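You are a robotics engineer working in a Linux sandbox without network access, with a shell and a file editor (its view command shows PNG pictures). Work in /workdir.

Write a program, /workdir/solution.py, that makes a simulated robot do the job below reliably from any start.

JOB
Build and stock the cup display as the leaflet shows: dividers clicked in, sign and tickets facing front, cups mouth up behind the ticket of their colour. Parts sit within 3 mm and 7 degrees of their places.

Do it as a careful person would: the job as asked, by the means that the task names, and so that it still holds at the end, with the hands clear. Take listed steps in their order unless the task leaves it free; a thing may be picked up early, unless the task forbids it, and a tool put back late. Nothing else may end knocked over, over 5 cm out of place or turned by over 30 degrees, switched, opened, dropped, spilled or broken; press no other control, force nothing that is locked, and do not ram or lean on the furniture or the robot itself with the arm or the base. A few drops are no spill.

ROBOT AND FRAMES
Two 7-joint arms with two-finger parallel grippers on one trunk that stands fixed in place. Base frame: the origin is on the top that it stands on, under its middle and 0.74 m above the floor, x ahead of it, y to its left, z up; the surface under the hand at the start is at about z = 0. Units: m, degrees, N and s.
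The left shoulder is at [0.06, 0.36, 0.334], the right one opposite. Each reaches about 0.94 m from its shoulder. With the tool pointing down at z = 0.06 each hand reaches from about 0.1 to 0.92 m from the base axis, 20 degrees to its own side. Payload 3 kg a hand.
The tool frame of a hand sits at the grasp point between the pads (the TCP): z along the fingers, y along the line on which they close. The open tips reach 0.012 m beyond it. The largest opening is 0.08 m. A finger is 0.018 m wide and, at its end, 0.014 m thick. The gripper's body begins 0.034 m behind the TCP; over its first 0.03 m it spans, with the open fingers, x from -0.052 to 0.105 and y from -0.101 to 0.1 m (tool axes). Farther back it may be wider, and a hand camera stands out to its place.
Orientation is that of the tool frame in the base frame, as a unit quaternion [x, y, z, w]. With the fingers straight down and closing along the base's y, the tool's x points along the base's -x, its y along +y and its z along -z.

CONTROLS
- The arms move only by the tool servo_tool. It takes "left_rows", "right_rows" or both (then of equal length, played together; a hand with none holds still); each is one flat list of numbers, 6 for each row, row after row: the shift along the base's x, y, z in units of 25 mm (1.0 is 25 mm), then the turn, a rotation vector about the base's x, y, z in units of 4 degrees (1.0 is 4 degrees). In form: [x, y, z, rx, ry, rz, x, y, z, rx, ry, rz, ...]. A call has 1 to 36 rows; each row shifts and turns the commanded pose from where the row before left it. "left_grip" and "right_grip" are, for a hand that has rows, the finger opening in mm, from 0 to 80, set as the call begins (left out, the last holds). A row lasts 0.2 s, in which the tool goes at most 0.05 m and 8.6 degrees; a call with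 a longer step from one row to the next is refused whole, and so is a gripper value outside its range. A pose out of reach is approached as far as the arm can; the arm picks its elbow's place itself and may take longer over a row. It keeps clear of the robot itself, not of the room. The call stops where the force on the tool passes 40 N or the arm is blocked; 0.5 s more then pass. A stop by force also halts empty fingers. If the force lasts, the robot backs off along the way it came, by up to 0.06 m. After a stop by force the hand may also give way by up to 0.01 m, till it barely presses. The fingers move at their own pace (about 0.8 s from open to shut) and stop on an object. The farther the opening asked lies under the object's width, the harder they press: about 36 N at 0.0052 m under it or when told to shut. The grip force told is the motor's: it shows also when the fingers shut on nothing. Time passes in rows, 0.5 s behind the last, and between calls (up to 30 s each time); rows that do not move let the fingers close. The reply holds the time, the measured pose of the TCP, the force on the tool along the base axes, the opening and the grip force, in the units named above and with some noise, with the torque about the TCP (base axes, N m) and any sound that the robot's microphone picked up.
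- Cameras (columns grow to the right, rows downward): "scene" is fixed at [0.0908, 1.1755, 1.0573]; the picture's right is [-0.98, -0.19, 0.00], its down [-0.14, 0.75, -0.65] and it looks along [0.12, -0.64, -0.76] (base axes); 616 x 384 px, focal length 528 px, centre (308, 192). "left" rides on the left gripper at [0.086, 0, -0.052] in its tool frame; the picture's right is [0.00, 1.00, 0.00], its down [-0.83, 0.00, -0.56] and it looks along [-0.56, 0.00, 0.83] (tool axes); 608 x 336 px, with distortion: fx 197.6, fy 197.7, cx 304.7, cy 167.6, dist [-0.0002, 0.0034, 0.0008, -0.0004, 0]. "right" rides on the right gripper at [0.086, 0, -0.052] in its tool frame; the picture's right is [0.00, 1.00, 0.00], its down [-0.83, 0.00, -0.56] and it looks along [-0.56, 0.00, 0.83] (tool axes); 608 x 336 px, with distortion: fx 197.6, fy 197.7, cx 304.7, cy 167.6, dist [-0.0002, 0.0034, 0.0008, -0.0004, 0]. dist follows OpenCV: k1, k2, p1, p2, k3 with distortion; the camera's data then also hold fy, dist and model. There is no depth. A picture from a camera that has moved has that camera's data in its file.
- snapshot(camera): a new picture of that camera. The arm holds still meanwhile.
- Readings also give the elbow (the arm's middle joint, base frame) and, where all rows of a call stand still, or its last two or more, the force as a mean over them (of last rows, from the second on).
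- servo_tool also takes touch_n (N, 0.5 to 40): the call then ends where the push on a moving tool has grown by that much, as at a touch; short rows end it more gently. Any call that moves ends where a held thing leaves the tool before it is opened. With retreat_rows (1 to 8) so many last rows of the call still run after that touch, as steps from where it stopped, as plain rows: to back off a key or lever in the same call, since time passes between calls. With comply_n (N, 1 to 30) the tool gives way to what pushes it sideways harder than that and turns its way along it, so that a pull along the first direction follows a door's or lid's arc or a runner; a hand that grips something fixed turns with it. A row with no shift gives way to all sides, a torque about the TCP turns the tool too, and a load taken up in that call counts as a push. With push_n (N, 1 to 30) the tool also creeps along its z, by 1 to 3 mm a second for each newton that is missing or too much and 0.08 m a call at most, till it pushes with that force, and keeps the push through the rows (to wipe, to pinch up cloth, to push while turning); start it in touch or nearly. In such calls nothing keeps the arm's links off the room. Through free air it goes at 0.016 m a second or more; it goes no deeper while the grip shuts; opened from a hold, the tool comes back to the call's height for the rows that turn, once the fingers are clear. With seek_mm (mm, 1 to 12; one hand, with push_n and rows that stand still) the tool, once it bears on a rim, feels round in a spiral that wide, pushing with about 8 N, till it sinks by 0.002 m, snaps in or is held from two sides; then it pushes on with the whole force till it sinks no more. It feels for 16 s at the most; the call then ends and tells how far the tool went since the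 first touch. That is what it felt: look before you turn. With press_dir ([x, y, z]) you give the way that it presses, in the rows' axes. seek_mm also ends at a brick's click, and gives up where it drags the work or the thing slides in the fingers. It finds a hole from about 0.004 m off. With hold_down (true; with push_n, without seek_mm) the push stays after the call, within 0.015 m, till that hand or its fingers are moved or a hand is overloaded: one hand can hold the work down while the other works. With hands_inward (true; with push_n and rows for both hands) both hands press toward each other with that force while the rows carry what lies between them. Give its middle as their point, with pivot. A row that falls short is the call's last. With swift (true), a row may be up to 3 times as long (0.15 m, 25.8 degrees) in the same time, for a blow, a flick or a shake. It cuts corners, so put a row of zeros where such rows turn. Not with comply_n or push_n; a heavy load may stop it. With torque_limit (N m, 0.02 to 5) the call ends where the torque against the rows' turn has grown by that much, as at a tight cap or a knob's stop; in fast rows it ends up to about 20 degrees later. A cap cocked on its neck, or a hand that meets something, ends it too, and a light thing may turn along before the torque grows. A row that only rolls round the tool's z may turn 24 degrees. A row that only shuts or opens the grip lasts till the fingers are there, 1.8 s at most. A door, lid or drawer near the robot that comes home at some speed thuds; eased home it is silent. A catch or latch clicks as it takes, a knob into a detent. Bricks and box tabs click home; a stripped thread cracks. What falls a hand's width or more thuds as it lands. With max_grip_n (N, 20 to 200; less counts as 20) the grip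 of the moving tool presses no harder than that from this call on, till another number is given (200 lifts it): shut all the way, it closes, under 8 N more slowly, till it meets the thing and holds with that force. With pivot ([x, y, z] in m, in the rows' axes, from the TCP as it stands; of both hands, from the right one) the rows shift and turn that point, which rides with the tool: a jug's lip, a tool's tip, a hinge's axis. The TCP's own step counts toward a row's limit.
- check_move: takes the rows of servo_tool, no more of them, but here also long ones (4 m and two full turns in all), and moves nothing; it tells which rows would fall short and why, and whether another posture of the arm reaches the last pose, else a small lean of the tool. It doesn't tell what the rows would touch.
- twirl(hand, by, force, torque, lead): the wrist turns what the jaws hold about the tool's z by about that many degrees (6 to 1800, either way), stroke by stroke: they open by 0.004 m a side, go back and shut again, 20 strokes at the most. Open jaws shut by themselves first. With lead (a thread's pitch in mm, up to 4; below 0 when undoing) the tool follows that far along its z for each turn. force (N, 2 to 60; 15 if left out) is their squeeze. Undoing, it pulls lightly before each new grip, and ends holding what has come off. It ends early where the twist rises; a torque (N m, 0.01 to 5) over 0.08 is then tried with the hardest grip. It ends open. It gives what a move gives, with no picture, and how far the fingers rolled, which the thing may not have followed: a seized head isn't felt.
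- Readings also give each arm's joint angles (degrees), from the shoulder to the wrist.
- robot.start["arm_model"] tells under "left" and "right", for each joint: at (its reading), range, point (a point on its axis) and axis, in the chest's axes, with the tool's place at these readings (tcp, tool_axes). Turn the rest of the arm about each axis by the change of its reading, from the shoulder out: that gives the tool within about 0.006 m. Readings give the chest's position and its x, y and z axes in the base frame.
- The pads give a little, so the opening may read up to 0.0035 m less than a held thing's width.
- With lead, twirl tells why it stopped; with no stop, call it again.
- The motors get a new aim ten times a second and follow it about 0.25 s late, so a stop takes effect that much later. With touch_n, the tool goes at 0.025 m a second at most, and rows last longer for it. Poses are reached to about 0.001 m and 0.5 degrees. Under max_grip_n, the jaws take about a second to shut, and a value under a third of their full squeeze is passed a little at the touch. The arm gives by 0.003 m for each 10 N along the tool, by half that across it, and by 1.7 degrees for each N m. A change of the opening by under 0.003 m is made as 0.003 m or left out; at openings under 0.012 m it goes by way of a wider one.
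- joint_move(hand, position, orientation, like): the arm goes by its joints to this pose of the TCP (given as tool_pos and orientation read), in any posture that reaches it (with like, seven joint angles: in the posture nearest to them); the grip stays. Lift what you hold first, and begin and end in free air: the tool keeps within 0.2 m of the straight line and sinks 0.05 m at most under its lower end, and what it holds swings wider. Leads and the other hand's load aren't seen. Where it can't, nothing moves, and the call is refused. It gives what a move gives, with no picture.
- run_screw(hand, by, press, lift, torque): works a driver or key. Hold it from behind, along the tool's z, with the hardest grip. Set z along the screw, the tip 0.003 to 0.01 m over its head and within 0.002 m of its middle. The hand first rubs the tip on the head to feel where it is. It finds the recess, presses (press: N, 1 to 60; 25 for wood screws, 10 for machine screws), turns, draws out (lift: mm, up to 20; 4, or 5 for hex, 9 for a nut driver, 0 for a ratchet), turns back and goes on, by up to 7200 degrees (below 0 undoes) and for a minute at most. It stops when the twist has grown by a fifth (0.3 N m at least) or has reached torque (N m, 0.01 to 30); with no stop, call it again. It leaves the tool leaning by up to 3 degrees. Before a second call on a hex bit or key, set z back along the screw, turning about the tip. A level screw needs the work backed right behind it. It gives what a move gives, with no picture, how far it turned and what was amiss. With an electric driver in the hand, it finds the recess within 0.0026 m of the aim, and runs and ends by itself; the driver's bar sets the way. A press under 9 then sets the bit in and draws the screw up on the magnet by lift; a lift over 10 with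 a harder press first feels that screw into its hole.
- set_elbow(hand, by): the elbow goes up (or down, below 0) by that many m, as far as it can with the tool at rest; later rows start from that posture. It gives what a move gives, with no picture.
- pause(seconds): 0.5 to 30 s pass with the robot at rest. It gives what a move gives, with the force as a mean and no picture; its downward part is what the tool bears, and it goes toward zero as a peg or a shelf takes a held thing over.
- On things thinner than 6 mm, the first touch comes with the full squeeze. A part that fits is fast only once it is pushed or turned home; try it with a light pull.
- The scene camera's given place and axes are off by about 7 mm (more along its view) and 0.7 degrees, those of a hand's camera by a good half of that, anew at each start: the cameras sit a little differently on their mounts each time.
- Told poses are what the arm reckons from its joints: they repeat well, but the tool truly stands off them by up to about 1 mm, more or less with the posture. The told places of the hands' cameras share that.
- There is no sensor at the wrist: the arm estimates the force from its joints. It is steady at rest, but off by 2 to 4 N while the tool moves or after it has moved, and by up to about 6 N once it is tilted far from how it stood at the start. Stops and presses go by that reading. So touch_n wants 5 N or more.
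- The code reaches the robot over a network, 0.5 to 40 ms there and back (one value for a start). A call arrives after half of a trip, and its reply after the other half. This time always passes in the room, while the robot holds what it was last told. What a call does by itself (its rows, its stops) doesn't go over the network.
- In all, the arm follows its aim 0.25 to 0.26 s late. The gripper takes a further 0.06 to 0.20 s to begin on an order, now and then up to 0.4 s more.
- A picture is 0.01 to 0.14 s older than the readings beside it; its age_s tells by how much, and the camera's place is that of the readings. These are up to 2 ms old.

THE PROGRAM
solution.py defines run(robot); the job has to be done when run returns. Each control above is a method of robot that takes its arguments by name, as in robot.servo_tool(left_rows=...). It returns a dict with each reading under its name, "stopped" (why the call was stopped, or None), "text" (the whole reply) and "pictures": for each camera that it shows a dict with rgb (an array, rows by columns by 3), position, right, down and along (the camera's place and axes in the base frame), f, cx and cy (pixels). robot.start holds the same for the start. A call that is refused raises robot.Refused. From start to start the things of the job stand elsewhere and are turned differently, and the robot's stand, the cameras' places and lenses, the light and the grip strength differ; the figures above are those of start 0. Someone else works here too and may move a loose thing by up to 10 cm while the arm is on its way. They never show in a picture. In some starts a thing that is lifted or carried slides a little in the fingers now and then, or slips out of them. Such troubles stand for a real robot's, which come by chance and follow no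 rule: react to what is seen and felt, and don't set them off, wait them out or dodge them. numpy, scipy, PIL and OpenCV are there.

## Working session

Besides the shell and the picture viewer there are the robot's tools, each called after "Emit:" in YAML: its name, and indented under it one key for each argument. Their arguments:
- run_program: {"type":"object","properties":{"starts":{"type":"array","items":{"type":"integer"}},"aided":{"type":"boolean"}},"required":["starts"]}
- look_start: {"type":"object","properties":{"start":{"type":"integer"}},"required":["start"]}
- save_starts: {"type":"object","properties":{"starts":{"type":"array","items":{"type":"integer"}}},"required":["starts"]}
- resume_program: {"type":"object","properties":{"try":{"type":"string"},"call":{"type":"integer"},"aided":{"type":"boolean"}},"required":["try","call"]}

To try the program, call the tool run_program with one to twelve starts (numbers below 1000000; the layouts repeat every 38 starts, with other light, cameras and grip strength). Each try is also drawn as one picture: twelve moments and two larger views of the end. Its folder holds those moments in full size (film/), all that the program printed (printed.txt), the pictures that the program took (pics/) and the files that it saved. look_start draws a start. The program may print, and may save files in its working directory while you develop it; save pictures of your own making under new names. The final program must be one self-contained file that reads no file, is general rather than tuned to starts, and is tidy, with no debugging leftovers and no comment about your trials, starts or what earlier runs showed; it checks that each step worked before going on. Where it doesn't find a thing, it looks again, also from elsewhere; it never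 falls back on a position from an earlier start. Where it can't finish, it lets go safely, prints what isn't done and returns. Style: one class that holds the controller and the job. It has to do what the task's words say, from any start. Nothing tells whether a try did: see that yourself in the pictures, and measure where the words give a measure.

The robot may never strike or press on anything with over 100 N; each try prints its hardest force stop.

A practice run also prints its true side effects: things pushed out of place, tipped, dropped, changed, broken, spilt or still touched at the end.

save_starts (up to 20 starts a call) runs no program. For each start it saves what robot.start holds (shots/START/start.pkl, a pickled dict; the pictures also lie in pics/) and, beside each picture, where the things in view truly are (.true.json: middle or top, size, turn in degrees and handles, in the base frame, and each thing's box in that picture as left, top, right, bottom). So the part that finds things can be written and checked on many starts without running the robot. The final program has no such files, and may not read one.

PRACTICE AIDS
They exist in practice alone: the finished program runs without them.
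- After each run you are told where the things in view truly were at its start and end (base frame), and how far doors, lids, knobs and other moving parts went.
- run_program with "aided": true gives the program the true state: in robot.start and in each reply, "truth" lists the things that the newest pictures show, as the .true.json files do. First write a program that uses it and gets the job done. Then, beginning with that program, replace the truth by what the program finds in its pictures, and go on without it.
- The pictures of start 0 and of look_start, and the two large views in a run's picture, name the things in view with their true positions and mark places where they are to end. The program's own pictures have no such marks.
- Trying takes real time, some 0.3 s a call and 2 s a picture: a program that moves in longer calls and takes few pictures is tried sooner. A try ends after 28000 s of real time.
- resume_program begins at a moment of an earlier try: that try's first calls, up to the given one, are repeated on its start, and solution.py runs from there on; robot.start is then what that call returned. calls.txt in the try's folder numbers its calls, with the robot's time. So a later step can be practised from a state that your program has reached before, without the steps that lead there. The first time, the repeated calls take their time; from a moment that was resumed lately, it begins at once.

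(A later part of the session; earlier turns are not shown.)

```bash
cd /workdir; wc -l src/*.py; cat src/a_geom.py src/b_model.py
```

```text
   275 src/a_geom.py
   109 src/b_model.py
   109 src/c_grasp.py
   445 src/d_sight.py
   233 src/e_motion.py
   233 src/f_look.py
   228 src/g_handle.py
   226 src/h_insert.py
    85 src/i_job.py
  1943 total
"""Builds and stocks the paper cup display with two arms and their hand cameras.

Poses are 4 x 4 matrices in the base frame, lengths are in metres. A flat part's own frame has
x along its length, y out of its printed face and z up.
"""
import contextlib
import copy
import functools
import itertools
from types import SimpleNamespace

import cv2
import numpy as np
from scipy import fft, ndimage
from scipy.spatial.transform import Rotation

MM = 0.001
FAR = 0.03
HANDS = ("left", "right")
OTHER = {"left": "right", "right": "left"}


# ---------------------------------------------------------------- poses

def frame(position=(0, 0, 0), rotation=np.eye(3)):
    pose = np.eye(4)
    pose[:3, :3], pose[:3, 3] = rotation, position
    return pose


def shift(x=0.0, y=0.0, z=0.0):
    return frame((x, y, z))


def turn(axis, degrees):
    return frame(rotation=Rotation.from_euler(axis, degrees, degrees=True).as_matrix())


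def planar(x, y, yaw, z=0.0):
    return shift(x, y, z) @ turn("z", yaw)


def yaw_of(pose):
    return np.degrees(np.arctan2(pose[1, 0], pose[0, 0]))


def inverse(pose):
    return frame(-pose[:3, :3].T @ pose[:3, 3], pose[:3, :3].T)


def apply(pose, points):
    return np.asarray(points) @ pose[:3, :3].T + pose[:3, 3]


def step_between(start, end):
    """The shift and the rotation vector (degrees) that lead from one pose to another."""
    spin = Rotation.from_matrix(end[:3, :3] @ start[:3, :3].T).as_rotvec(degrees=True)
    return end[:3, 3] - start[:3, 3], spin


def nudged(pose, change):
    """The pose shifted and turned (radians) along its own axes."""
    return pose @ frame(change[:3], Rotation.from_rotvec(change[3:6]).as_matrix())


def dot(a, b):
    return (a * b).sum(-1)


def cross(a, b):
    return a[..., (1, 2, 0)] * b[..., (2, 0, 1)] - a[..., (2, 0, 1)] * b[..., (1, 2, 0)]


def norm(a):
    return np.sqrt(dot(a, a))


def unit(a):
    return a / np.maximum(norm(a), 1e-12)[..., None]


X, Y, UP = np.eye(3)
DOWN = turn("y", 180)
FLIPS = [np.eye(4), *(turn(axis, 180) for axis in "xyz")]


# ---------------------------------------------------------------- the arms

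# Modified Denavit-Hartenberg rows (a, d, twist in quarter turns) of the right arm, which the left mirrors.
LINKS = ((0, 0.333, 0), (0, 0, -1), (0, 0.316, 1), (0.0825, 0, 1),
         (-0.0825, 0.384, -1), (0, 0, 1), (0.088, 0, 1), (0, 0.207, 0))
ARM_BASE = np.array([0.06, -0.36, 0.001])
MIRROR = {"right": np.ones(3), "left": np.array([1.0, -1.0, 1.0])}
HAND_MOUNT = np.radians(225)
READING_SIGN = np.array([1, 1, 1, -1, 1, -1, 1])
READING_ZERO = np.array([0, 0, 0, 0, 0, 180, 45])
JOINT_LOW = np.radians([-164, -99, -164, -174, -164, 1, -164])
JOINT_HIGH = np.radians([164, 99, 164, -6, 164, 213, 164])
JOINT_LEVER = np.array([0.8, 0.8, 0.5, 0.5, 0.25, 0.25, 0.15])
RAISED = np.radians([0, -25, 0, -115, 0, 90, 45])

# Spheres that fill the links: link, centre in its frame, radius.
LINK_SPHERES = np.array([
    (0, 0, -.08, 0, .06), (0, 0, -.03, 0, .06), (0, 0, 0, -.12, .06), (0, 0, 0, -.17, .06),
    (0, 0, -.025, -.07, .06), (1, 0, 0, .03, .06), (1, 0, 0, .08, .06), (1, 0, -.12, 0, .06),
    (1, 0, -.17, 0, .06), (1, 0, -.07, .025, .06), (2, 0, 0, -.06, .05), (2, 0, 0, -.1, .06),
    (2, .08, .06, 0, .055), (2, .08, .02, 0, .055), (2, .04, .03, -.035, .055), (3, 0, 0, .02, .055),
    (3, 0, 0, .06, .055), (3, -.08, .095, 0, .06), (3, -.08, .06, 0, .055), (3, -.04, .035, .03, .055),
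    (4, 0, .055, 0, .052), (4, 0, .075, 0, .052), (4, 0, 0, -.22, .06), (4, 0, .05, -.18, .05),
    (4, 0, .075, -.14, .035), (4, 0, .082, -.11, .033), (4, 0, .087, -.08, .033), (4, 0, .09, -.05, .035),
    (5, 0, 0, 0, .055), (5, .088, .035, 0, .05), (5, .088, -.01, 0, .05), (5, .045, 0, 0, .05),
    (6, 0, 0, .08, .048), (6, .045, .045, .083, .028)])
SPHERE_LINK = LINK_SPHERES[:, 0].astype(int)

# Spheres that fill the gripper's body, its side box and the camera: centre in the tool frame, radius.
BODY_SPHERES = np.array(
    [(0, y, z, .021) for y in np.linspace(-.081, .081, 9) for z in (-.055, -.082)]
    + [(x, y, -.044, .010) for y in np.linspace(-.088, .088, 13) for x in (-.008, .008)]
    + [(-.040, y, z, .014) for y in np.linspace(-.034, .034, 5) for z in (-.049, -.066)]
    + [(x, y, -.045, .006) for x in (-.014, .014) for y in (-.096, .096)]
    + [(-.048, y, -.043, .005) for y in (-.039, .039)]
    + [(.090, y, -.058, .021) for y in (-.004, .004)]
    + [(0, 0, -.09, .033), (.04, 0, -.077, .012), (.06, 0, -.069, .012)])
WRIST_SPHERE = np.array([(0, 0, -.12, .01)])

# Spheres that fill one finger, measured from its pad.
FINGER_SPHERES = np.array(
    [(x, y, .008, .004) for x in (-.005, .005) for y in (.004, .010)]
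    + [(x, y, z, r) for x in (-.002, .002) for y, z, r in (
        (.007, .002, .007), (.007, -.004, .007), (.0105, -.014, .008), (.014, -.022, .009), (.018, -.03, .01))])


def hand_spheres(opening):
    finger = FINGER_SPHERES + (0, opening / 2, 0, 0)
    return np.vstack([BODY_SPHERES, finger, finger * (1, -1, 1, 1)])


LINK_OFFSETS = np.array([turn("x", 90 * twist) @ shift(a, 0, d) for a, d, twist in LINKS])


def link_frames(hand, joints):
    """Axes and origins of the seven links and the tool for each row of joint angles."""
    angles = np.c_[np.atleast_2d(joints), np.full(np.size(joints) // 7, -HAND_MOUNT)].T[..., None]
    cos, sin, mirror = np.cos(angles), np.sin(angles), MIRROR[hand]
    poses = np.repeat(LINK_OFFSETS[:, None], angles.shape[1], 1)
    x, y = LINK_OFFSETS[:, None, :, 0], LINK_OFFSETS[:, None, :, 1]
    poses[..., 0], poses[..., 1] = cos * x + sin * y, cos * y - sin * x
    for link in range(1, 8):
        poses[link] = poses[link - 1] @ poses[link]
    poses = poses.swapaxes(0, 1)
    axes = poses[..., :3, :3] * mirror[:, None]
    axes[:, -1] *= mirror
    return axes, (poses[..., :3, 3] + ARM_BASE) * mirror


def tool_pose(hand, joints):
    axes, origins = link_frames(hand, joints)
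    return frame(origins[0, -1], axes[0, -1])


def arm_spheres(hand, joints, on_tool):
    """Centres (posture, sphere, 3) and radii of the links' spheres and of those riding on the tool."""
    axes, origins = link_frames(hand, joints)
    links = origins[:, SPHERE_LINK] + np.einsum("nkij,kj->nki", axes[:, SPHERE_LINK], LINK_SPHERES[:, 1:4])
    riding = origins[:, -1:] + on_tool[:, :3] @ axes[:, -1].transpose(0, 2, 1)
    return np.concatenate([links, riding], 1), np.r_[LINK_SPHERES[:, 4], on_tool[:, 3]]


def tool_track(hand, way):
    """The places that the tool passes when the joints go straight from each posture to the next."""
    return link_frames(hand, np.linspace(way[:-1], way[1:], 13, axis=1).reshape(-1, 7))[1][:, -1]


def detour(hand, way):
    """How far the tool strays from the straight line between the first and the last of some postures."""
    track = tool_track(hand, way)
    line = np.linspace(track[0], track[-1], 40)
    return norm(track[:, None] - line).min(1).max()


def limit_gap(joints):
    return np.minimum(joints - JOINT_LOW, JOINT_HIGH - joints).min(-1)


def postures(hand, pose, count=140):
    """Joint angles that reach the tool pose, solved in closed form for a range of last joint angles."""
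    mirror = MIRROR[hand]
    position, axes = pose[:3, 3] * mirror, pose[:3, :3] * mirror[:, None] * mirror
    q7 = np.linspace(JOINT_LOW[6], JOINT_HIGH[6], count)
    roll = (q7 - HAND_MOUNT)[:, None]
    x6, y6 = np.cos(roll) * axes[:, 0] - np.sin(roll) * axes[:, 1], -axes[:, 2]
    y5 = -cross(x6, y6)
    to_shoulder = ARM_BASE + (0, 0, 0.333) - position - 0.207 * y6 + 0.088 * x6
    upper, fore = np.hypot(0.316, 0.0825), np.hypot(0.384, 0.0825)
    along_x, along_y = dot(to_shoulder, x6), dot(to_shoulder, y6)
    with np.errstate(invalid="ignore"):
        q4 = np.arccos((upper ** 2 + fore ** 2 - dot(to_shoulder, to_shoulder)) / (2 * upper * fore))
        q4 -= np.pi + np.arctan2(0.0825, 0.316) + np.arctan2(0.0825, 0.384)
        c4, s4 = np.cos(q4), np.sin(q4)
        side = np.sign(0.0825 - 0.0825 * c4 - 0.316 * s4)
        spread = np.arccos((0.0825 * s4 - 0.316 * c4 - 0.384) / np.hypot(along_x, along_y))
    found = []
    for wrist, shoulder in itertools.product((1, -1), repeat=2):
        q6 = (np.arctan2(along_x, along_y) + wrist * spread + 0.5) % (2 * np.pi) - 0.5
        c6, s6 = np.cos(q6)[:, None], np.sin(q6)[:, None]
        x5, z5 = c6 * x6 - s6 * y6, s6 * x6 + c6 * y6
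        q5 = np.arctan2(-dot(to_shoulder, y5) * side, dot(to_shoulder, x5) * side)
        x4 = np.cos(q5)[:, None] * x5 - np.sin(q5)[:, None] * y5
        x3, z3 = c4[:, None] * x4 - s4[:, None] * z5, s4[:, None] * x4 + c4[:, None] * z5
        q2 = shoulder * np.arccos(np.clip(z3[:, 2], -1, 1))
        q1 = np.arctan2(shoulder * z3[:, 1], shoulder * z3[:, 0])
        z2 = np.stack([-np.sin(q1), np.cos(q1), 0 * q1], 1)
        q3 = np.arctan2(dot(x3, z2), dot(x3, cross(z2, z3)))
        found.append(np.stack([q1, q2, q3, q4, q5, q6, q7], 1))
    found = np.vstack(found)
    return found[limit_gap(found) > 0.02]


def follow(hand, joints, goal, steps=2):
    """Where each posture ends when its tool goes straight to the goal, and whether it gets there."""
    joints = np.array(joints, ndmin=2)
    sign = MIRROR[hand][1]
    for left in [*range(steps, 0, -1), 1, 1]:
        axes, origins = link_frames(hand, joints)
        spin = cross(axes[:, -1].swapaxes(1, 2), goal[:3, :3].T).sum(1) / 2
        error = np.hstack([goal[:3, 3] - origins[:, -1], 0.3 * spin])
        pivots = sign * axes[:, :7, :, 2]
        jacobian = np.concatenate([cross(pivots, origins[:, -1:] - origins[:, :7]), 0.3 * pivots], 2)
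        damped = jacobian.transpose(0, 2, 1) @ jacobian + 1e-4 * np.eye(6)
        joints = joints + (jacobian @ np.linalg.solve(damped, error[..., None] / left))[..., 0]
    return joints, norm(error) < 0.5 * MM


# ---------------------------------------------------------------- distances

def solid(pose, half, rounding=0.0):
    """A box whose upright edges may be rounded, as one row of numbers that ends with its bounds."""
    extent = np.abs(pose[:3, :3]) @ half
    return np.r_[inverse(pose)[:3].ravel(), half, rounding, pose[:3, 3] - extent, pose[:3, 3] + extent]


def post(x, y, bottom, top, radius):
    return solid(shift(x, y, (bottom + top) / 2), (radius, radius, (top - bottom) / 2), radius)


def solid_gaps(centres, radii, solids):
    """The gap between each sphere and the nearest solid, up to FAR."""
    solids, flat = np.asarray(solids), centres.reshape(-1, 3)
    sizes = np.broadcast_to(radii, centres.shape[:-1]).ravel()
    near = np.ones((len(flat), len(solids)), bool)
    for axis in range(3):
        along = flat[:, axis, None]
        near &= (along + (sizes + FAR)[:, None] > solids[:, 16 + axis])
        near &= (along - (sizes + FAR)[:, None] < solids[:, 19 + axis])
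    sphere, which = np.nonzero(near)
    rows = solids[which]
    to_local, rounding = rows[:, :12].reshape(-1, 3, 4), rows[:, 15]
    local = np.einsum("nij,nj->ni", to_local[..., :3], flat[sphere]) + to_local[..., 3]
    x, y, z = (np.abs(local) - rows[:, 12:15]).T
    x, y = x + rounding, y + rounding
    level = np.hypot(np.maximum(x, 0), np.maximum(y, 0)) + np.minimum(np.maximum(x, y), 0) - rounding
    distance = np.hypot(np.maximum(level, 0), np.maximum(z, 0)) + np.minimum(np.maximum(level, z), 0)
    gaps = np.full(len(flat), FAR)
    np.minimum.at(gaps, sphere, distance - sizes[sphere])
    return gaps.reshape(centres.shape[:-1])


def sphere_gaps(centres, radii, others, other_radii):
    """The least gap between two sets of spheres, for each posture."""
    centres, others = centres.astype(np.float32), others.astype(np.float32)
    squares = dot(centres, centres)[..., None] + dot(others, others)[..., None, :]
    squares -= 2 * centres @ np.swapaxes(others, -1, -2)
    gaps = np.sqrt(np.maximum(squares, 0)) - (radii[:, None] + other_radii).astype(np.float32)
    return gaps.min((-1, -2), initial=FAR)


# ---------------------------------------------------------------- the room and the kit

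TABLE = solid(shift(0.4, 0, -0.5), (2, 2, 0.5))
WALLS = [solid(shift(1.33, 0, 0), (0.5, 2, 2)), solid(shift(-0.95, 0, 0), (0.5, 2, 2)),
         solid(shift(0, 1.5, 0), (2, 0.45, 2)), solid(shift(0, -1.5, 0), (2, 0.45, 2))]
BENCH, WITHIN_REACH = ((0.05, -0.6), (0.66, 0.9)), np.array([0.38, 0, 0])
NOT_YET_SEEN = [solid(shift(0.4, 0, 0), (2, 2, 0.16)), solid(shift(1.08, 0, 0), (0.5, 2, 0.28))]
LOW_THINGS = solid(shift(0.4, 0, 0), (2, 2, 0.055))
# The arms' feet and the mast between them, with the berth that the arms keep from them.
ROBOT_SOLIDS = np.array(
    [post(0.06, y, -0.1, 0.16, 0.104) for y in (-0.36, 0.36)]
    + [solid(shift(-0.03, y, 0), (0.09, 0.12, 0.145), 0.03) for y in (-0.36, 0.36)]
    + [post(0, 0, -0.1, 0.07, 0.053), solid(shift(-0.016, 0, 0.087), (0.099, 0.032, 0.023)),
       solid(shift(0, 0, 0.1) @ turn("y", -12.5) @ shift(z=0.5), (0.03, 0.03, 0.5), 0.03)])
ARM_MARGIN = 0.015
TRAVEL_MARGIN = 0.015

SIZE = {"divider": np.array([140, 4, 46]) * MM, "stop": np.array([52, 5, 50]) * MM,
        "ticket": np.array([52, 5, 36]) * MM, "sign": np.array([220, 4, 150]) * MM,
        "cup": np.array([58, 58, 60]) * MM}
SEAT, SLOT_DEPTH = 6 * MM, 13 * MM
LANES = {"red": 70 * MM, "yellow": 0.0, "green": -70 * MM}
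DIVIDER_ROWS = np.array([-105, -35, 35, 105]) * MM
SLOT_ROW = {"ticket": -98 * MM, "stop": -76 * MM, "sign": 81 * MM}
CUP_ROWS = (-35 * MM, 35 * MM)
KIT = {"divider": 4, "stop": 3, "ticket": 3, "cup": 6, "sign": 1}
RACK_SLOTS = {kind: [shift(x * MM, y * MM, 5 * MM + SIZE[kind][2] / 2) for x in (-68, 0, 68)]
              for kind, y in (("ticket", 24), ("stop", -24))}
LIFT = {"divider": 0.07, "stop": 0.06, "ticket": 0.06, "cup": 0.08, "sign": 0.08}
REST_HEIGHT = {"divider": 4 * MM, "stop": 2.5 * MM, "ticket": 2.5 * MM}
USUAL_TILTS = {"divider": (7, 25), "stop": (18,), "ticket": (18,), "cup": (35,), "sign": (4,)}
BACK_OFF = 0.07
ENTRY_PITCH = {"divider": 6.5, "stop": 6.5, "ticket": 6.5, "sign": 4.5}
RIM_TOUCH = {"divider": 8 * MM, "stop": 4 * MM, "ticket": 4 * MM, "sign": 4 * MM}
PROBES = np.array([0, 1.2, -1.2, 2.4, -2.4, 0.6, -0.6, 1.8, -1.8]) * MM
WAGS = np.array([0, 1.4, -1.4, 2.4, -2.4]) * MM
TOLERANCE = {"cup": 1.9 * MM, "ticket": 5 * MM, "sign": 2.6 * MM}
ATTEMPTS = 8

# What each kind of thing fills, as boxes in its own frame: centre, half size and rounding in mm.
SHAPES = {
    "divider": [((0, 0, 0), (70, 2, 23), 0), ((0, 0, -17), (70, 6, 6), 0)],
    "stop": [((0, 0, 0), (26, 2.5, 25), 0)],
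    "ticket": [((0, 0, 0), (26, 2.5, 18), 0)],
    "sign": [((0, 0, 0), (110, 2, 75), 0)],
    "cup": [((0, 0, 0), (29, 29, 30), 29)],
    "tray": [((0, 0, 3), (75, 123, 3), 0), ((-88.5, 0, 10), (18.5, 123, 10), 0),
             ((81.5, 0, 10), (11.5, 123, 10), 0)],
    "rack": [((0, 0, 9), (104, 42, 9), 0)],
    "holder": [((0, 0, 9), (121, 25, 9), 0)],
}


def thing(kind, pose, colour=None, stand=None):
    return SimpleNamespace(kind=kind, pose=pose, colour=colour, place=None, stand=stand, home=pose, inspected=False)


def places_in(tray):
    """Where the leaflet puts each part, in the order of its steps."""
    spots = [("divider", None, 0, y, 0) for y in DIVIDER_ROWS]
    spots += [("stop", None, SLOT_ROW["stop"], y, 90) for y in LANES.values()]
    spots += [("ticket", colour, SLOT_ROW["ticket"], y, 90) for colour, y in LANES.items()]
    spots += [("cup", colour, x, y, 0) for x in CUP_ROWS for colour, y in LANES.items()]
    spots += [("sign", None, SLOT_ROW["sign"], 0, 90)]
    return [SimpleNamespace(kind=kind, colour=colour, lane=y, slotted=kind != "cup", item=None,
                            pose=tray @ planar(x, y, yaw, SEAT + SIZE[kind][2] / 2))
            for kind, colour, x, y, yaw in spots]


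def pitched(kind, side, along, across, sink, pitch, wag=0.0):
    """A part's pose in the frame of its place, one lower corner leading and `sink` below the slot's lip."""
    corner = SIZE[kind] / 2 * (side, 0, -1)
    return (frame(corner + (side * along, across, SLOT_DEPTH)) @ turn("y", side * pitch)
            @ shift(z=-sink) @ turn("z", np.degrees(wag / SIZE[kind][0])) @ frame(-corner))


def slot_offsets(kind, side, pose):
    """The `along`, `across` and `sink` of a pitched pose."""
    corner = SIZE[kind] / 2 * (side, 0, -1)
    offset = apply(pose, corner) - corner
    sink = (SLOT_DEPTH - offset[2]) / pose[2, 2]
    crossing = offset + sink * pose[:3, 2]
    return side * crossing[0], crossing[1], sink


def solids_of(item):
    return [solid(item.pose @ frame(np.array(centre) * MM), np.array(half) * MM, rounding * MM)
            for centre, half, rounding in SHAPES[item.kind]]


def leaflet_solid(foot):
    return solid(foot @ turn("x", 28) @ shift(0, -0.08, 0.155), (0.22, 0.085, 0.16))


def part_spheres(kind, pose):
    """Spheres that fill a part."""
    if kind == "rack":
        grid = [(x, y, 0.012) for x in np.linspace(-0.095, 0.095, 15) for y in (-0.033, 0.033)]
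        return np.c_[apply(pose, grid), np.full(len(grid), 0.011)]
    if kind == "cup":
        return np.c_[apply(pose, [(0, 0, -0.006), (0, 0, 0.012)]), (0.03, 0.032)]
    length, _, height = SIZE[kind] / 2 - 5 * MM
    xs, zs = (np.linspace(-half, half, int(half / 0.011) + 2) for half in (length, height))
    grid = [(x, 0, z) for x in xs for z in zs]
    return np.c_[apply(pose, grid), np.full(len(grid), 7 * MM)]


CAMERA = shift(0.086, 0, -0.052) @ turn("y", -34.2) @ turn("z", 90)
```

```bash
cd /workdir; cat src/c_grasp.py src/g_handle.py
```

```text
# ---------------------------------------------------------------- grasps

def grasp(pose, width, spare, cost, sides=(1, -1), drop=0.0, release=8 * MM, force=200):
    """A tool pose in the part's frame. Either of `sides` may lead into a slot, to be let go `drop` above its seat."""
    return SimpleNamespace(pose=pose, width=width, opening=width + spare, release=width + release,
                           cost=cost, sides=sides, drop=drop, force=force)


def usable(kind, holds):
    """The grasps in which the gripper's body keeps off the part, cheapest first."""
    body = solids_of(thing(kind, np.eye(4)))
    return sorted((hold for hold in holds
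                   if solid_gaps(apply(hold.pose, BODY_SPHERES[:, :3]), BODY_SPHERES[:, 3], body).min() > 4 * MM),
                  key=lambda hold: hold.cost)


@functools.cache
def grasps_from_above(kind):
    """Grasps of an upright part. Long parts are taken near one end, so that they do not pivot on their leading corner."""
    length, thickness, height = SIZE[kind]
    found = []
    if kind == "cup":
        for lean, heading, depth, flip in itertools.product((0, 15, -15, 30, -30), range(15, 360, 30), (7, 0), (0, 180)):
            wall = turn("z", heading) @ shift(0, 27 * MM, height / 2 - 1 * MM) @ turn("x", -8) @ shift(z=-depth * MM)
            pose = wall @ turn("y", lean) @ turn("z", flip) @ DOWN
            found.append(grasp(pose, 3 * MM, 10 * MM, abs(lean) / 25 + 0.8 * (depth < 7), release=10 * MM, force=20))
        return usable(kind, found)
    depths = {"divider": (9, 2), "stop": (7,), "ticket": (5,), "sign": (15,)}[kind]
    offsets = {"divider": (25, 15, 40), "sign": (70, 55)}.get(kind, (0, 12))
    for lean, offset, side, depth, spare, flip in itertools.product(
            (0, 12, -12, 24, -24, 36, -36), offsets, (1, -1), depths, (16, 9), (0, 180)):
        if offset or side > 0:
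            pose = shift(side * offset * MM, 0, height / 2 - depth * MM) @ turn("y", lean) @ turn("z", flip)
            cost = abs(lean) / 40 + 0.6 * offsets.index(offset) + 0.8 * (depth < depths[0]) + 0.5 * (spare < 16)
            found.append(grasp(pose @ DOWN, thickness, spare * MM, cost, (side,) if offsets[0] else (1, -1)))
    if kind in ("stop", "ticket"):
        for lean, offset, above, spare, flip in itertools.product(
                (0, 10, -10, 15, -15, 20, -20, 25, -25, 30, -30, 35, -35), (0, 4, -4), (-1, 2.5), (12, 2), (90, -90)):
            pose = shift(0, offset * MM, height / 2 + above * MM) @ turn("x", lean) @ turn("z", flip)
            cost = 0.4 + abs(lean) / 40 + abs(offset) / 8 + 0.5 * (above > 0) + 0.2 * (spare < 12)
            found.append(grasp(pose @ DOWN, length, spare * MM, cost, drop=6 * MM, release=3 * MM, force=30))
    return usable(kind, found)


def grasps_when_fallen(item):
    """Grasps of a flat part that lies on its face, by two edges, level with the lower. One that leans lets the part swing."""
    length, thickness, height = SIZE[item.kind]
    ways = [(2, offset * MM * X) for offset in (0, 15, -15, 30, -30, 42, -42) if abs(offset) * MM < length / 2 - 9 * MM]
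    ways += [(0, offset * MM * UP) for offset in (0, 9, -9) if length < 0.07]
    found = []
    for (axis, spot), lean, spare, flip in itertools.product(ways, (0, 10, -10), (14, 7), (0, 180)):
        width, slope = SIZE[item.kind][axis], abs(item.pose[2, axis])
        x, y, z = apply(item.pose, spot)
        z += 14.5 * MM * np.cos(np.radians(lean)) + 9 * MM * np.sin(np.radians(abs(lean)))
        z -= max(REST_HEIGHT[item.kind], slope * width / 2)
        tool = planar(x, y, yaw_of(item.pose) + 90 * (axis == 0), z) @ turn("y", lean) @ turn("z", flip) @ DOWN
        if slope < 0.42:
            found.append(grasp(inverse(item.pose) @ tool, width, spare * MM, 50 * norm(spot) + 3 * bool(lean) + (spare < 14)))
    return usable(item.kind, found)


def fingertip_on(end, hold):
    """The tool pose, turned as in the grasp, at which one shut finger rests on the middle of a divider's top."""
    axes = (end @ hold.pose)[:3, :3]
    tip = (np.clip(-0.05 * axes[2, 0], -9 * MM, 9 * MM), 7 * MM, 12 * MM)
    return frame(apply(end, SIZE["divider"] / 2 * UP) - axes @ tip, axes)


def alike(kind, pose):
    """The poses in which a part looks the same."""
    return [pose @ turn("z", angle) for angle in range(0, 360, 30)] if kind == "cup" else [pose]


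def upright(item):
    return item.pose[2, 2] > 0.7


@functools.cache
def grasps_in_the_air(kind):
    """Grasps of a part that the other hand holds. It may have swung there, so the wider the fingers open the better."""
    found = [SimpleNamespace(**{**vars(hold), "opening": opening, "cost": hold.cost + 30 * (0.078 - opening)})
             for hold in grasps_from_above(kind) for opening in (0.078, 0.062, 0.048, 0.034)
             if opening > hold.width + 25 * MM and hold.opening > hold.width + 10 * MM]
    return sorted(found, key=lambda hold: hold.cost)


def hands_apart(first, second):
    """Whether one hand can come to its grasp and the other can leave its own without their touching."""
    def swept(hold, opening, backs):
        spheres = hand_spheres(opening)
        spheres[:len(BODY_SPHERES), 3] += 5 * MM
        return (np.vstack([apply(hold.pose @ shift(z=-back), spheres[:, :3]) for back in backs]),
                np.tile(spheres[:, 3], len(backs)))

    backs = (0, 0.015, 0.035)
    return min(sphere_gaps(*swept(first, first.width, (0,)), *swept(second, second.opening, backs)),
               sphere_gaps(*swept(first, first.opening, backs), *swept(second, second.width, (0,)))) > 5 * MM


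def meeting_poses(giver, first, second, y):
    """Poses of a part in the air at which both tools point down and toward each other: low and near y to begin with."""
    giving, taking = first.pose[:3, 2], second.pose[:3, 2]
    toward = (0, -1 if giver == "left" else 1, 0)
    facing = Rotation.align_vectors([toward, (0, 0, -1)], [unit(giving - taking), unit(giving + taking + 1e-3)])[0]
    spots = [(np.clip(y, -0.25, 0.25), 0.17), (np.clip(y, -0.15, 0.15), 0.24), (0, 0.36)]
    for (y, z), swing, heading in itertools.product(spots, (20, -10, 50), (0, 30, -30)):
        yield planar(0.38, y, heading, z) @ turn("y", -swing) @ frame(rotation=facing.as_matrix())

    # ------------------------------------------------------------ choosing a grasp

    def approach(self, hand, item, stages, clearance):
        """The posture above the last of some low tool poses, each with its opening, from which the hand reaches all."""
        key = (hand, id(item), *((np.round(tool, 4) + 0.0).tobytes() for tool, _ in stages), stages[0][1])
            if id(item) not in self.known:
                self.known[id(item)] = np.array(self.solids(without=[item]))
            self.known[key] = self.search_approach(hand, stages, self.known[id(item)], LIFT[item.kind], clearance)

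    def search_approach(self, hand, stages, solids, lift, clearance):
        gap = FAR
        for tool, opening in stages:
            spheres = hand_spheres(opening)
            centres = np.array([apply(shift(z=up) @ tool, spheres[:, :3]) for up in (0, 0.008, 0.02)])
            gap = min(gap, solid_gaps(centres, spheres[:, 3], solids).min() - clearance)
            if gap < 0 or solid_gaps(centres, spheres[:, 3], ROBOT_SOLIDS).min() < self.berth:
                return None
        poses = [tool for tool, _ in stages]
        poses += [shift(z=share * lift) @ poses[-1] for share in (0.5, 1)]
        found = self.posture_for(hand, poses, BODY_SPHERES, solids, -0.01, RAISED)
        if found:
            found.cost += np.exp(-gap / (2 * MM))
            found.cost += 2 * sum(hand == other and np.abs(pose - poses[-1]).max() < 0.05 for other, pose in self.shunned)
        return found

    def way_to_take(self, hand, item, hold):
        clearance = min(1 * MM, (hold.opening - hold.width) / 2 - 1.5 * MM) if upright(item) else 1.5 * MM
        if item.kind == "cup":
            clearance = -0.5 * MM
        return self.approach(hand, item, [(item.pose @ hold.pose, hold.opening)], clearance)

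    def way_to_leave(self, hand, item, hold, place):
        """The cheapest way to leave the part at the place: its end pose, its leading side and the posture above."""
        ways, opening = [], hold.release if place.slotted or item.kind == "cup" else hold.width + 16 * MM
        if not upright(place):
            opening = hold.opening
        for end, side in itertools.product(alike(item.kind, place.pose), hold.sides if place.slotted else (0,)):
            stages = [(shift(z=hold.drop * abs(side)) @ end @ hold.pose, opening)]
            if side:
                entries = [pitched(item.kind, side, along, 0, sink, ENTRY_PITCH[item.kind])
                           for along, sink in ((0, 4 * MM), (RIM_TOUCH[item.kind], 2.5 * MM))]
                stages += [(end @ entry @ hold.pose, hold.width) for entry in entries]
            if side and item.kind == "divider":
                stages.insert(0, (fingertip_on(end, hold), 0))
            way = self.approach(hand, item, stages, -0.5 * MM if hold.drop else 0.5 * MM)
            if way:
                ways.append(SimpleNamespace(hand=hand, hold=hold, end=end, side=side, opening=opening, **vars(way)))
        return min(ways, key=lambda way: way.cost, default=None)

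    def plan_transfer(self, item, place, bound=np.inf):
        """The cheapest way in which one hand takes an upright part and leaves it at the place."""
        best = None
        for hold, hand in itertools.product(grasps_from_above(item.kind) if upright(item) else (), HANDS):
            if hold.cost + 1.0 > bound:
                break
            leave = self.way_to_leave(hand, item, hold, place)
            take = leave and hold.cost + leave.cost < bound and self.way_to_take(hand, item, hold)
            cost = take and hold.cost + take.cost + leave.cost + 4 * max(detour(hand, [take.joints, leave.joints]) - 0.08, 0)
            if take and cost < bound:
                bound = cost
                best = SimpleNamespace(item=item, place=place, hand=hand, hold=hold, joints=take.joints,
                                       meeting=None, leave=leave, cost=bound)
        return best

    def plan_meeting(self, giver, item, first, second, picked):
        """Where in the air, and in which postures, one hand can pass a part to the other from the posture `picked`."""
        taker, solids = OTHER[giver], self.solids(without=[item]) + [LOW_THINGS]
        back, best = shift(z=-BACK_OFF), None
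        loaded = np.vstack([hand_spheres(first.opening), part_spheres(item.kind, inverse(first.pose))])
        for pose in meeting_poses(giver, first, second, item.pose[1, 3]):
            spheres = np.vstack([hand_spheres(second.opening), part_spheres(item.kind, inverse(second.pose))])
            if solid_gaps(apply(pose @ second.pose, spheres[:, :3]), spheres[:, 3], solids).min() < TRAVEL_MARGIN:
                continue
            give = self.posture_for(giver, [pose @ first.pose @ back, pose @ first.pose], loaded, solids, TRAVEL_MARGIN, RAISED)
            take = give and self.posture_for(taker, [pose @ second.pose, pose @ second.pose @ back],
                                             WRIST_SPHERE, solids, TRAVEL_MARGIN, give.joints)
            if take and give.cost + take.cost < 3:
                cost = give.cost + take.cost + 10 * detour(giver, [picked, give.joints]) + 5 * pose[2, 3]
                if not best or cost < best.cost:
                    best = SimpleNamespace(give=give.joints, take=take.joints, cost=cost)
            if best and best.cost < 3.5:
                break
        return best

    def plan_handover(self, item, place, bound=np.inf):
        """A way in which one hand picks up a fallen part and the other takes it over by its top."""
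        if upright(item):
            return None
        takes = [(hand, hold, self.way_to_take(hand, item, hold))
                 for hold, hand in itertools.product(grasps_when_fallen(item), HANDS)]
        takes = sorted((take for take in takes if take[2]), key=lambda take: take[1].cost + take[2].cost)
        for hand, first, take in takes:
            cost = first.cost + take.cost
            for second in grasps_in_the_air(item.kind) if cost < bound else ():
                leave = hands_apart(first, second) and self.way_to_leave(OTHER[hand], item, second, place)
                meeting = leave and self.plan_meeting(hand, item, first, second, take.joints)
                if meeting:
                    return SimpleNamespace(item=item, place=place, hand=hand, hold=first, joints=take.joints,
                                           meeting=meeting, leave=leave, cost=cost)
        return None

    def resting_spots(self, item):
        """Clear spots in and around the tray on which a part can stand for a while."""
        spots = [(x, y, 0) for x, y in ((0.15, -0.08), (0.15, 0), (0.15, 0.08), (0, -0.18), (0, 0.18), (0.08, 0.2), (0, 0.25))]
        spots += [(x, y, SEAT) for y in LANES.values() for x in (-0.03, 0.03)]
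        others = self.solids(without=[item])[1:]
        for (x, y, z), yaw in itertools.product(spots, (0, 90, 180, 270)):
            pose = self.tray.pose @ planar(x, y, yaw, z + SIZE[item.kind][2] / 2)
            spheres = part_spheres(item.kind, shift(z=0.02) @ pose)
            if solid_gaps(spheres[:, :3], spheres[:, 3], others).min() > 10 * MM:
                yield SimpleNamespace(pose=pose, slotted=False)

    def plan_regrasp(self, item, place, bound=np.inf):
        """A way to stand a part on a spot from which it can be taken anew and brought to its place."""
        best, pose = None, item.pose
        for spot in self.resting_spots(item):
            item.pose = spot.pose
            second = self.plan_transfer(item, place, bound - 1.0)
            item.pose = pose
            first = second and (self.plan_transfer if upright(item) else self.plan_handover)(item, spot, bound - second.cost)
            if first:
                best, bound = first, first.cost + second.cost - 0.3
                best.cost += second.cost
        return best

    def ways_to_take(self, item):
        for hold, hand in itertools.product(grasps_from_above(item.kind), HANDS):
            way = self.way_to_take(hand, item, hold)
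            if way and way.cost < 3:
                yield SimpleNamespace(item=item, hand=hand, hold=hold, joints=way.joints)

    def move_stand(self, stand, pose):
        """Notes that a rack or holder now stands elsewhere, with the parts in it."""
        for item in self.things:
            if item.stand is stand:
                item.pose = pose @ inverse(stand.pose) @ item.pose
        stand.pose, self.known = pose, {}

    def plan_drag(self, rack):
        """If a card is out of reach, a way to draw the rack a little by another, so that all are within reach."""
        cards = [item for item in self.things if item.stand is rack]
        self.known, here = {}, rack.pose
        reachable = [card for card in cards if next(self.ways_to_take(card), None)]
        if len(reachable) in (0, len(cards)):
            return None
        handles = [way for card in reachable for way in itertools.islice(self.ways_to_take(card), 4)]
        others, plan = self.solids(without=[rack, *cards])[1:], None
        for distance, angle in itertools.product((0.025, 0.04), (0, 40, -40, 75, -75, 110)):
            step = apply(turn("z", angle), (distance, 0, 0)) + rack.home[:3, 3] - here[:3, 3]
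            spheres = part_spheres("rack", frame(step) @ here)
            if not plan and solid_gaps(spheres[:, :3], spheres[:, 3], others).min() > 3 * MM:
                self.move_stand(rack, frame(step) @ here)
                if all(next(self.ways_to_take(card), None) for card in cards):
                    plan = next((way for way in handles if self.way_to_take(way.hand, way.item, way.hold)), None)
                if plan:
                    plan.step = step
                self.move_stand(rack, here)
        return plan

    def plan_sweep(self, item):
        """A way to slide a fallen flat part under the fingertips onto the open table, away from what it leans on."""
        if upright(item) or item.kind not in REST_HEIGHT:
            return None
        others, points = self.solids(without=[item])[1:], part_spheres(item.kind, item.pose)[:, :3]
        downhill = -np.clip(item.pose[2, :3] / (0.15, 1, 0.4), -1, 1) * SIZE[item.kind] * (0.2, 0, 0.3)
        x, y, z = apply(item.pose, downhill)

        def gaps(step):
            return solid_gaps(points + np.linspace(0 * step, step, 33)[:, None], 0.0, others).min(1)

        def room(step):
            return solid_gaps((points + step) * (1, 1, 0), 0.0, [*others, *ROBOT_SOLIDS]).min()

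        steps = [apply(turn("z", angle), (distance, 0, 0))
                 for distance in (0.05, 0.08, 0.12, 0.16, 0.2) for angle in range(0, 360, 30)]
        steps = [step for step in steps if gaps(step).min() > min(gaps(step)[0], 2 * MM) - 1 * MM and room(step) > 0.012]
        for step in sorted(steps, key=lambda step: norm(step) - 4 * gaps(0.02 * unit(step))[-1] - 10 * room(step)
                           + 0.3 * norm(step + (x, y, 0) - WITHIN_REACH)):
            tools = [planar(x, y, yaw, z + 14 * MM) @ DOWN for yaw in range(0, 360, 45)]
            ways = [SimpleNamespace(item=item, hand=hand, hold=None, tool=tool, step=step, **vars(way))
                    for tool, hand in itertools.product(tools, HANDS)
                    if (way := self.approach(hand, item, [(frame(share * step) @ tool, 0) for share in (1, 0.5, 0)], 0))]
            if ways:
                return min(ways, key=lambda way: way.cost)
        return None

    def vacant(self, place, item):
        """Whether no other loose part lies on the place."""
        others = [row for other in self.things if other.kind in KIT and not other.place and other is not item
                  for row in solids_of(other)]
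        spheres = part_spheres(item.kind, place.pose)
        return solid_gaps(spheres[:, :3], spheres[:, 3], [WALLS[0], *others]).min() > 0

    def open_places(self, kind):
        return [place for place in self.places if place.kind == kind and not place.item]

    def plan_placing(self, kind, loose):
        """The plan for bringing one of some parts to a place. The middle lane's card should not go in last, for want of room."""
        places = self.open_places(kind)
        if kind in ("stop", "ticket"):
            first = [place for place in places if place.lane == 0 or len(places) != 2]
        else:
            first = places[:1]
        later = [place for place in places if not any(place is other for other in first)]
        for places, (planner, good_enough) in itertools.product(
                (first, later), ((self.plan_transfer, 2), (self.plan_handover, 2), (self.plan_regrasp, 6))):
            best = None
            if planner == self.plan_regrasp:
                middle = np.mean([item.pose[:3, 3] for item in loose] or [np.zeros(3)], 0)
                loose = sorted(loose, key=lambda item: norm(item.pose[:3, 3] - middle))
            for place, item in itertools.product(places, loose):
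                if item.colour == place.colour and self.vacant(place, item) and not (best and best.cost < good_enough):
                    best = planner(item, place, best.cost if best else np.inf) or best
            if best:
                return best
        return None

    def plans(self, kind):
        """Plans for the next part of a kind, best first. A divider on the tray is seen to before it gets hemmed in."""
        self.known = {}
        loose = [item for item in self.things if item.kind == kind and not item.place]
        for items in ([item for item in loose if kind == "divider" and not self.unclaimed(item.pose, ["tray"])], loose):
            yield from (self.plan_sweep(item) for item in items if abs(item.pose[2, 2]) > 0.3)
            yield self.plan_placing(kind, items)
            yield from map(self.plan_sweep, items)
```

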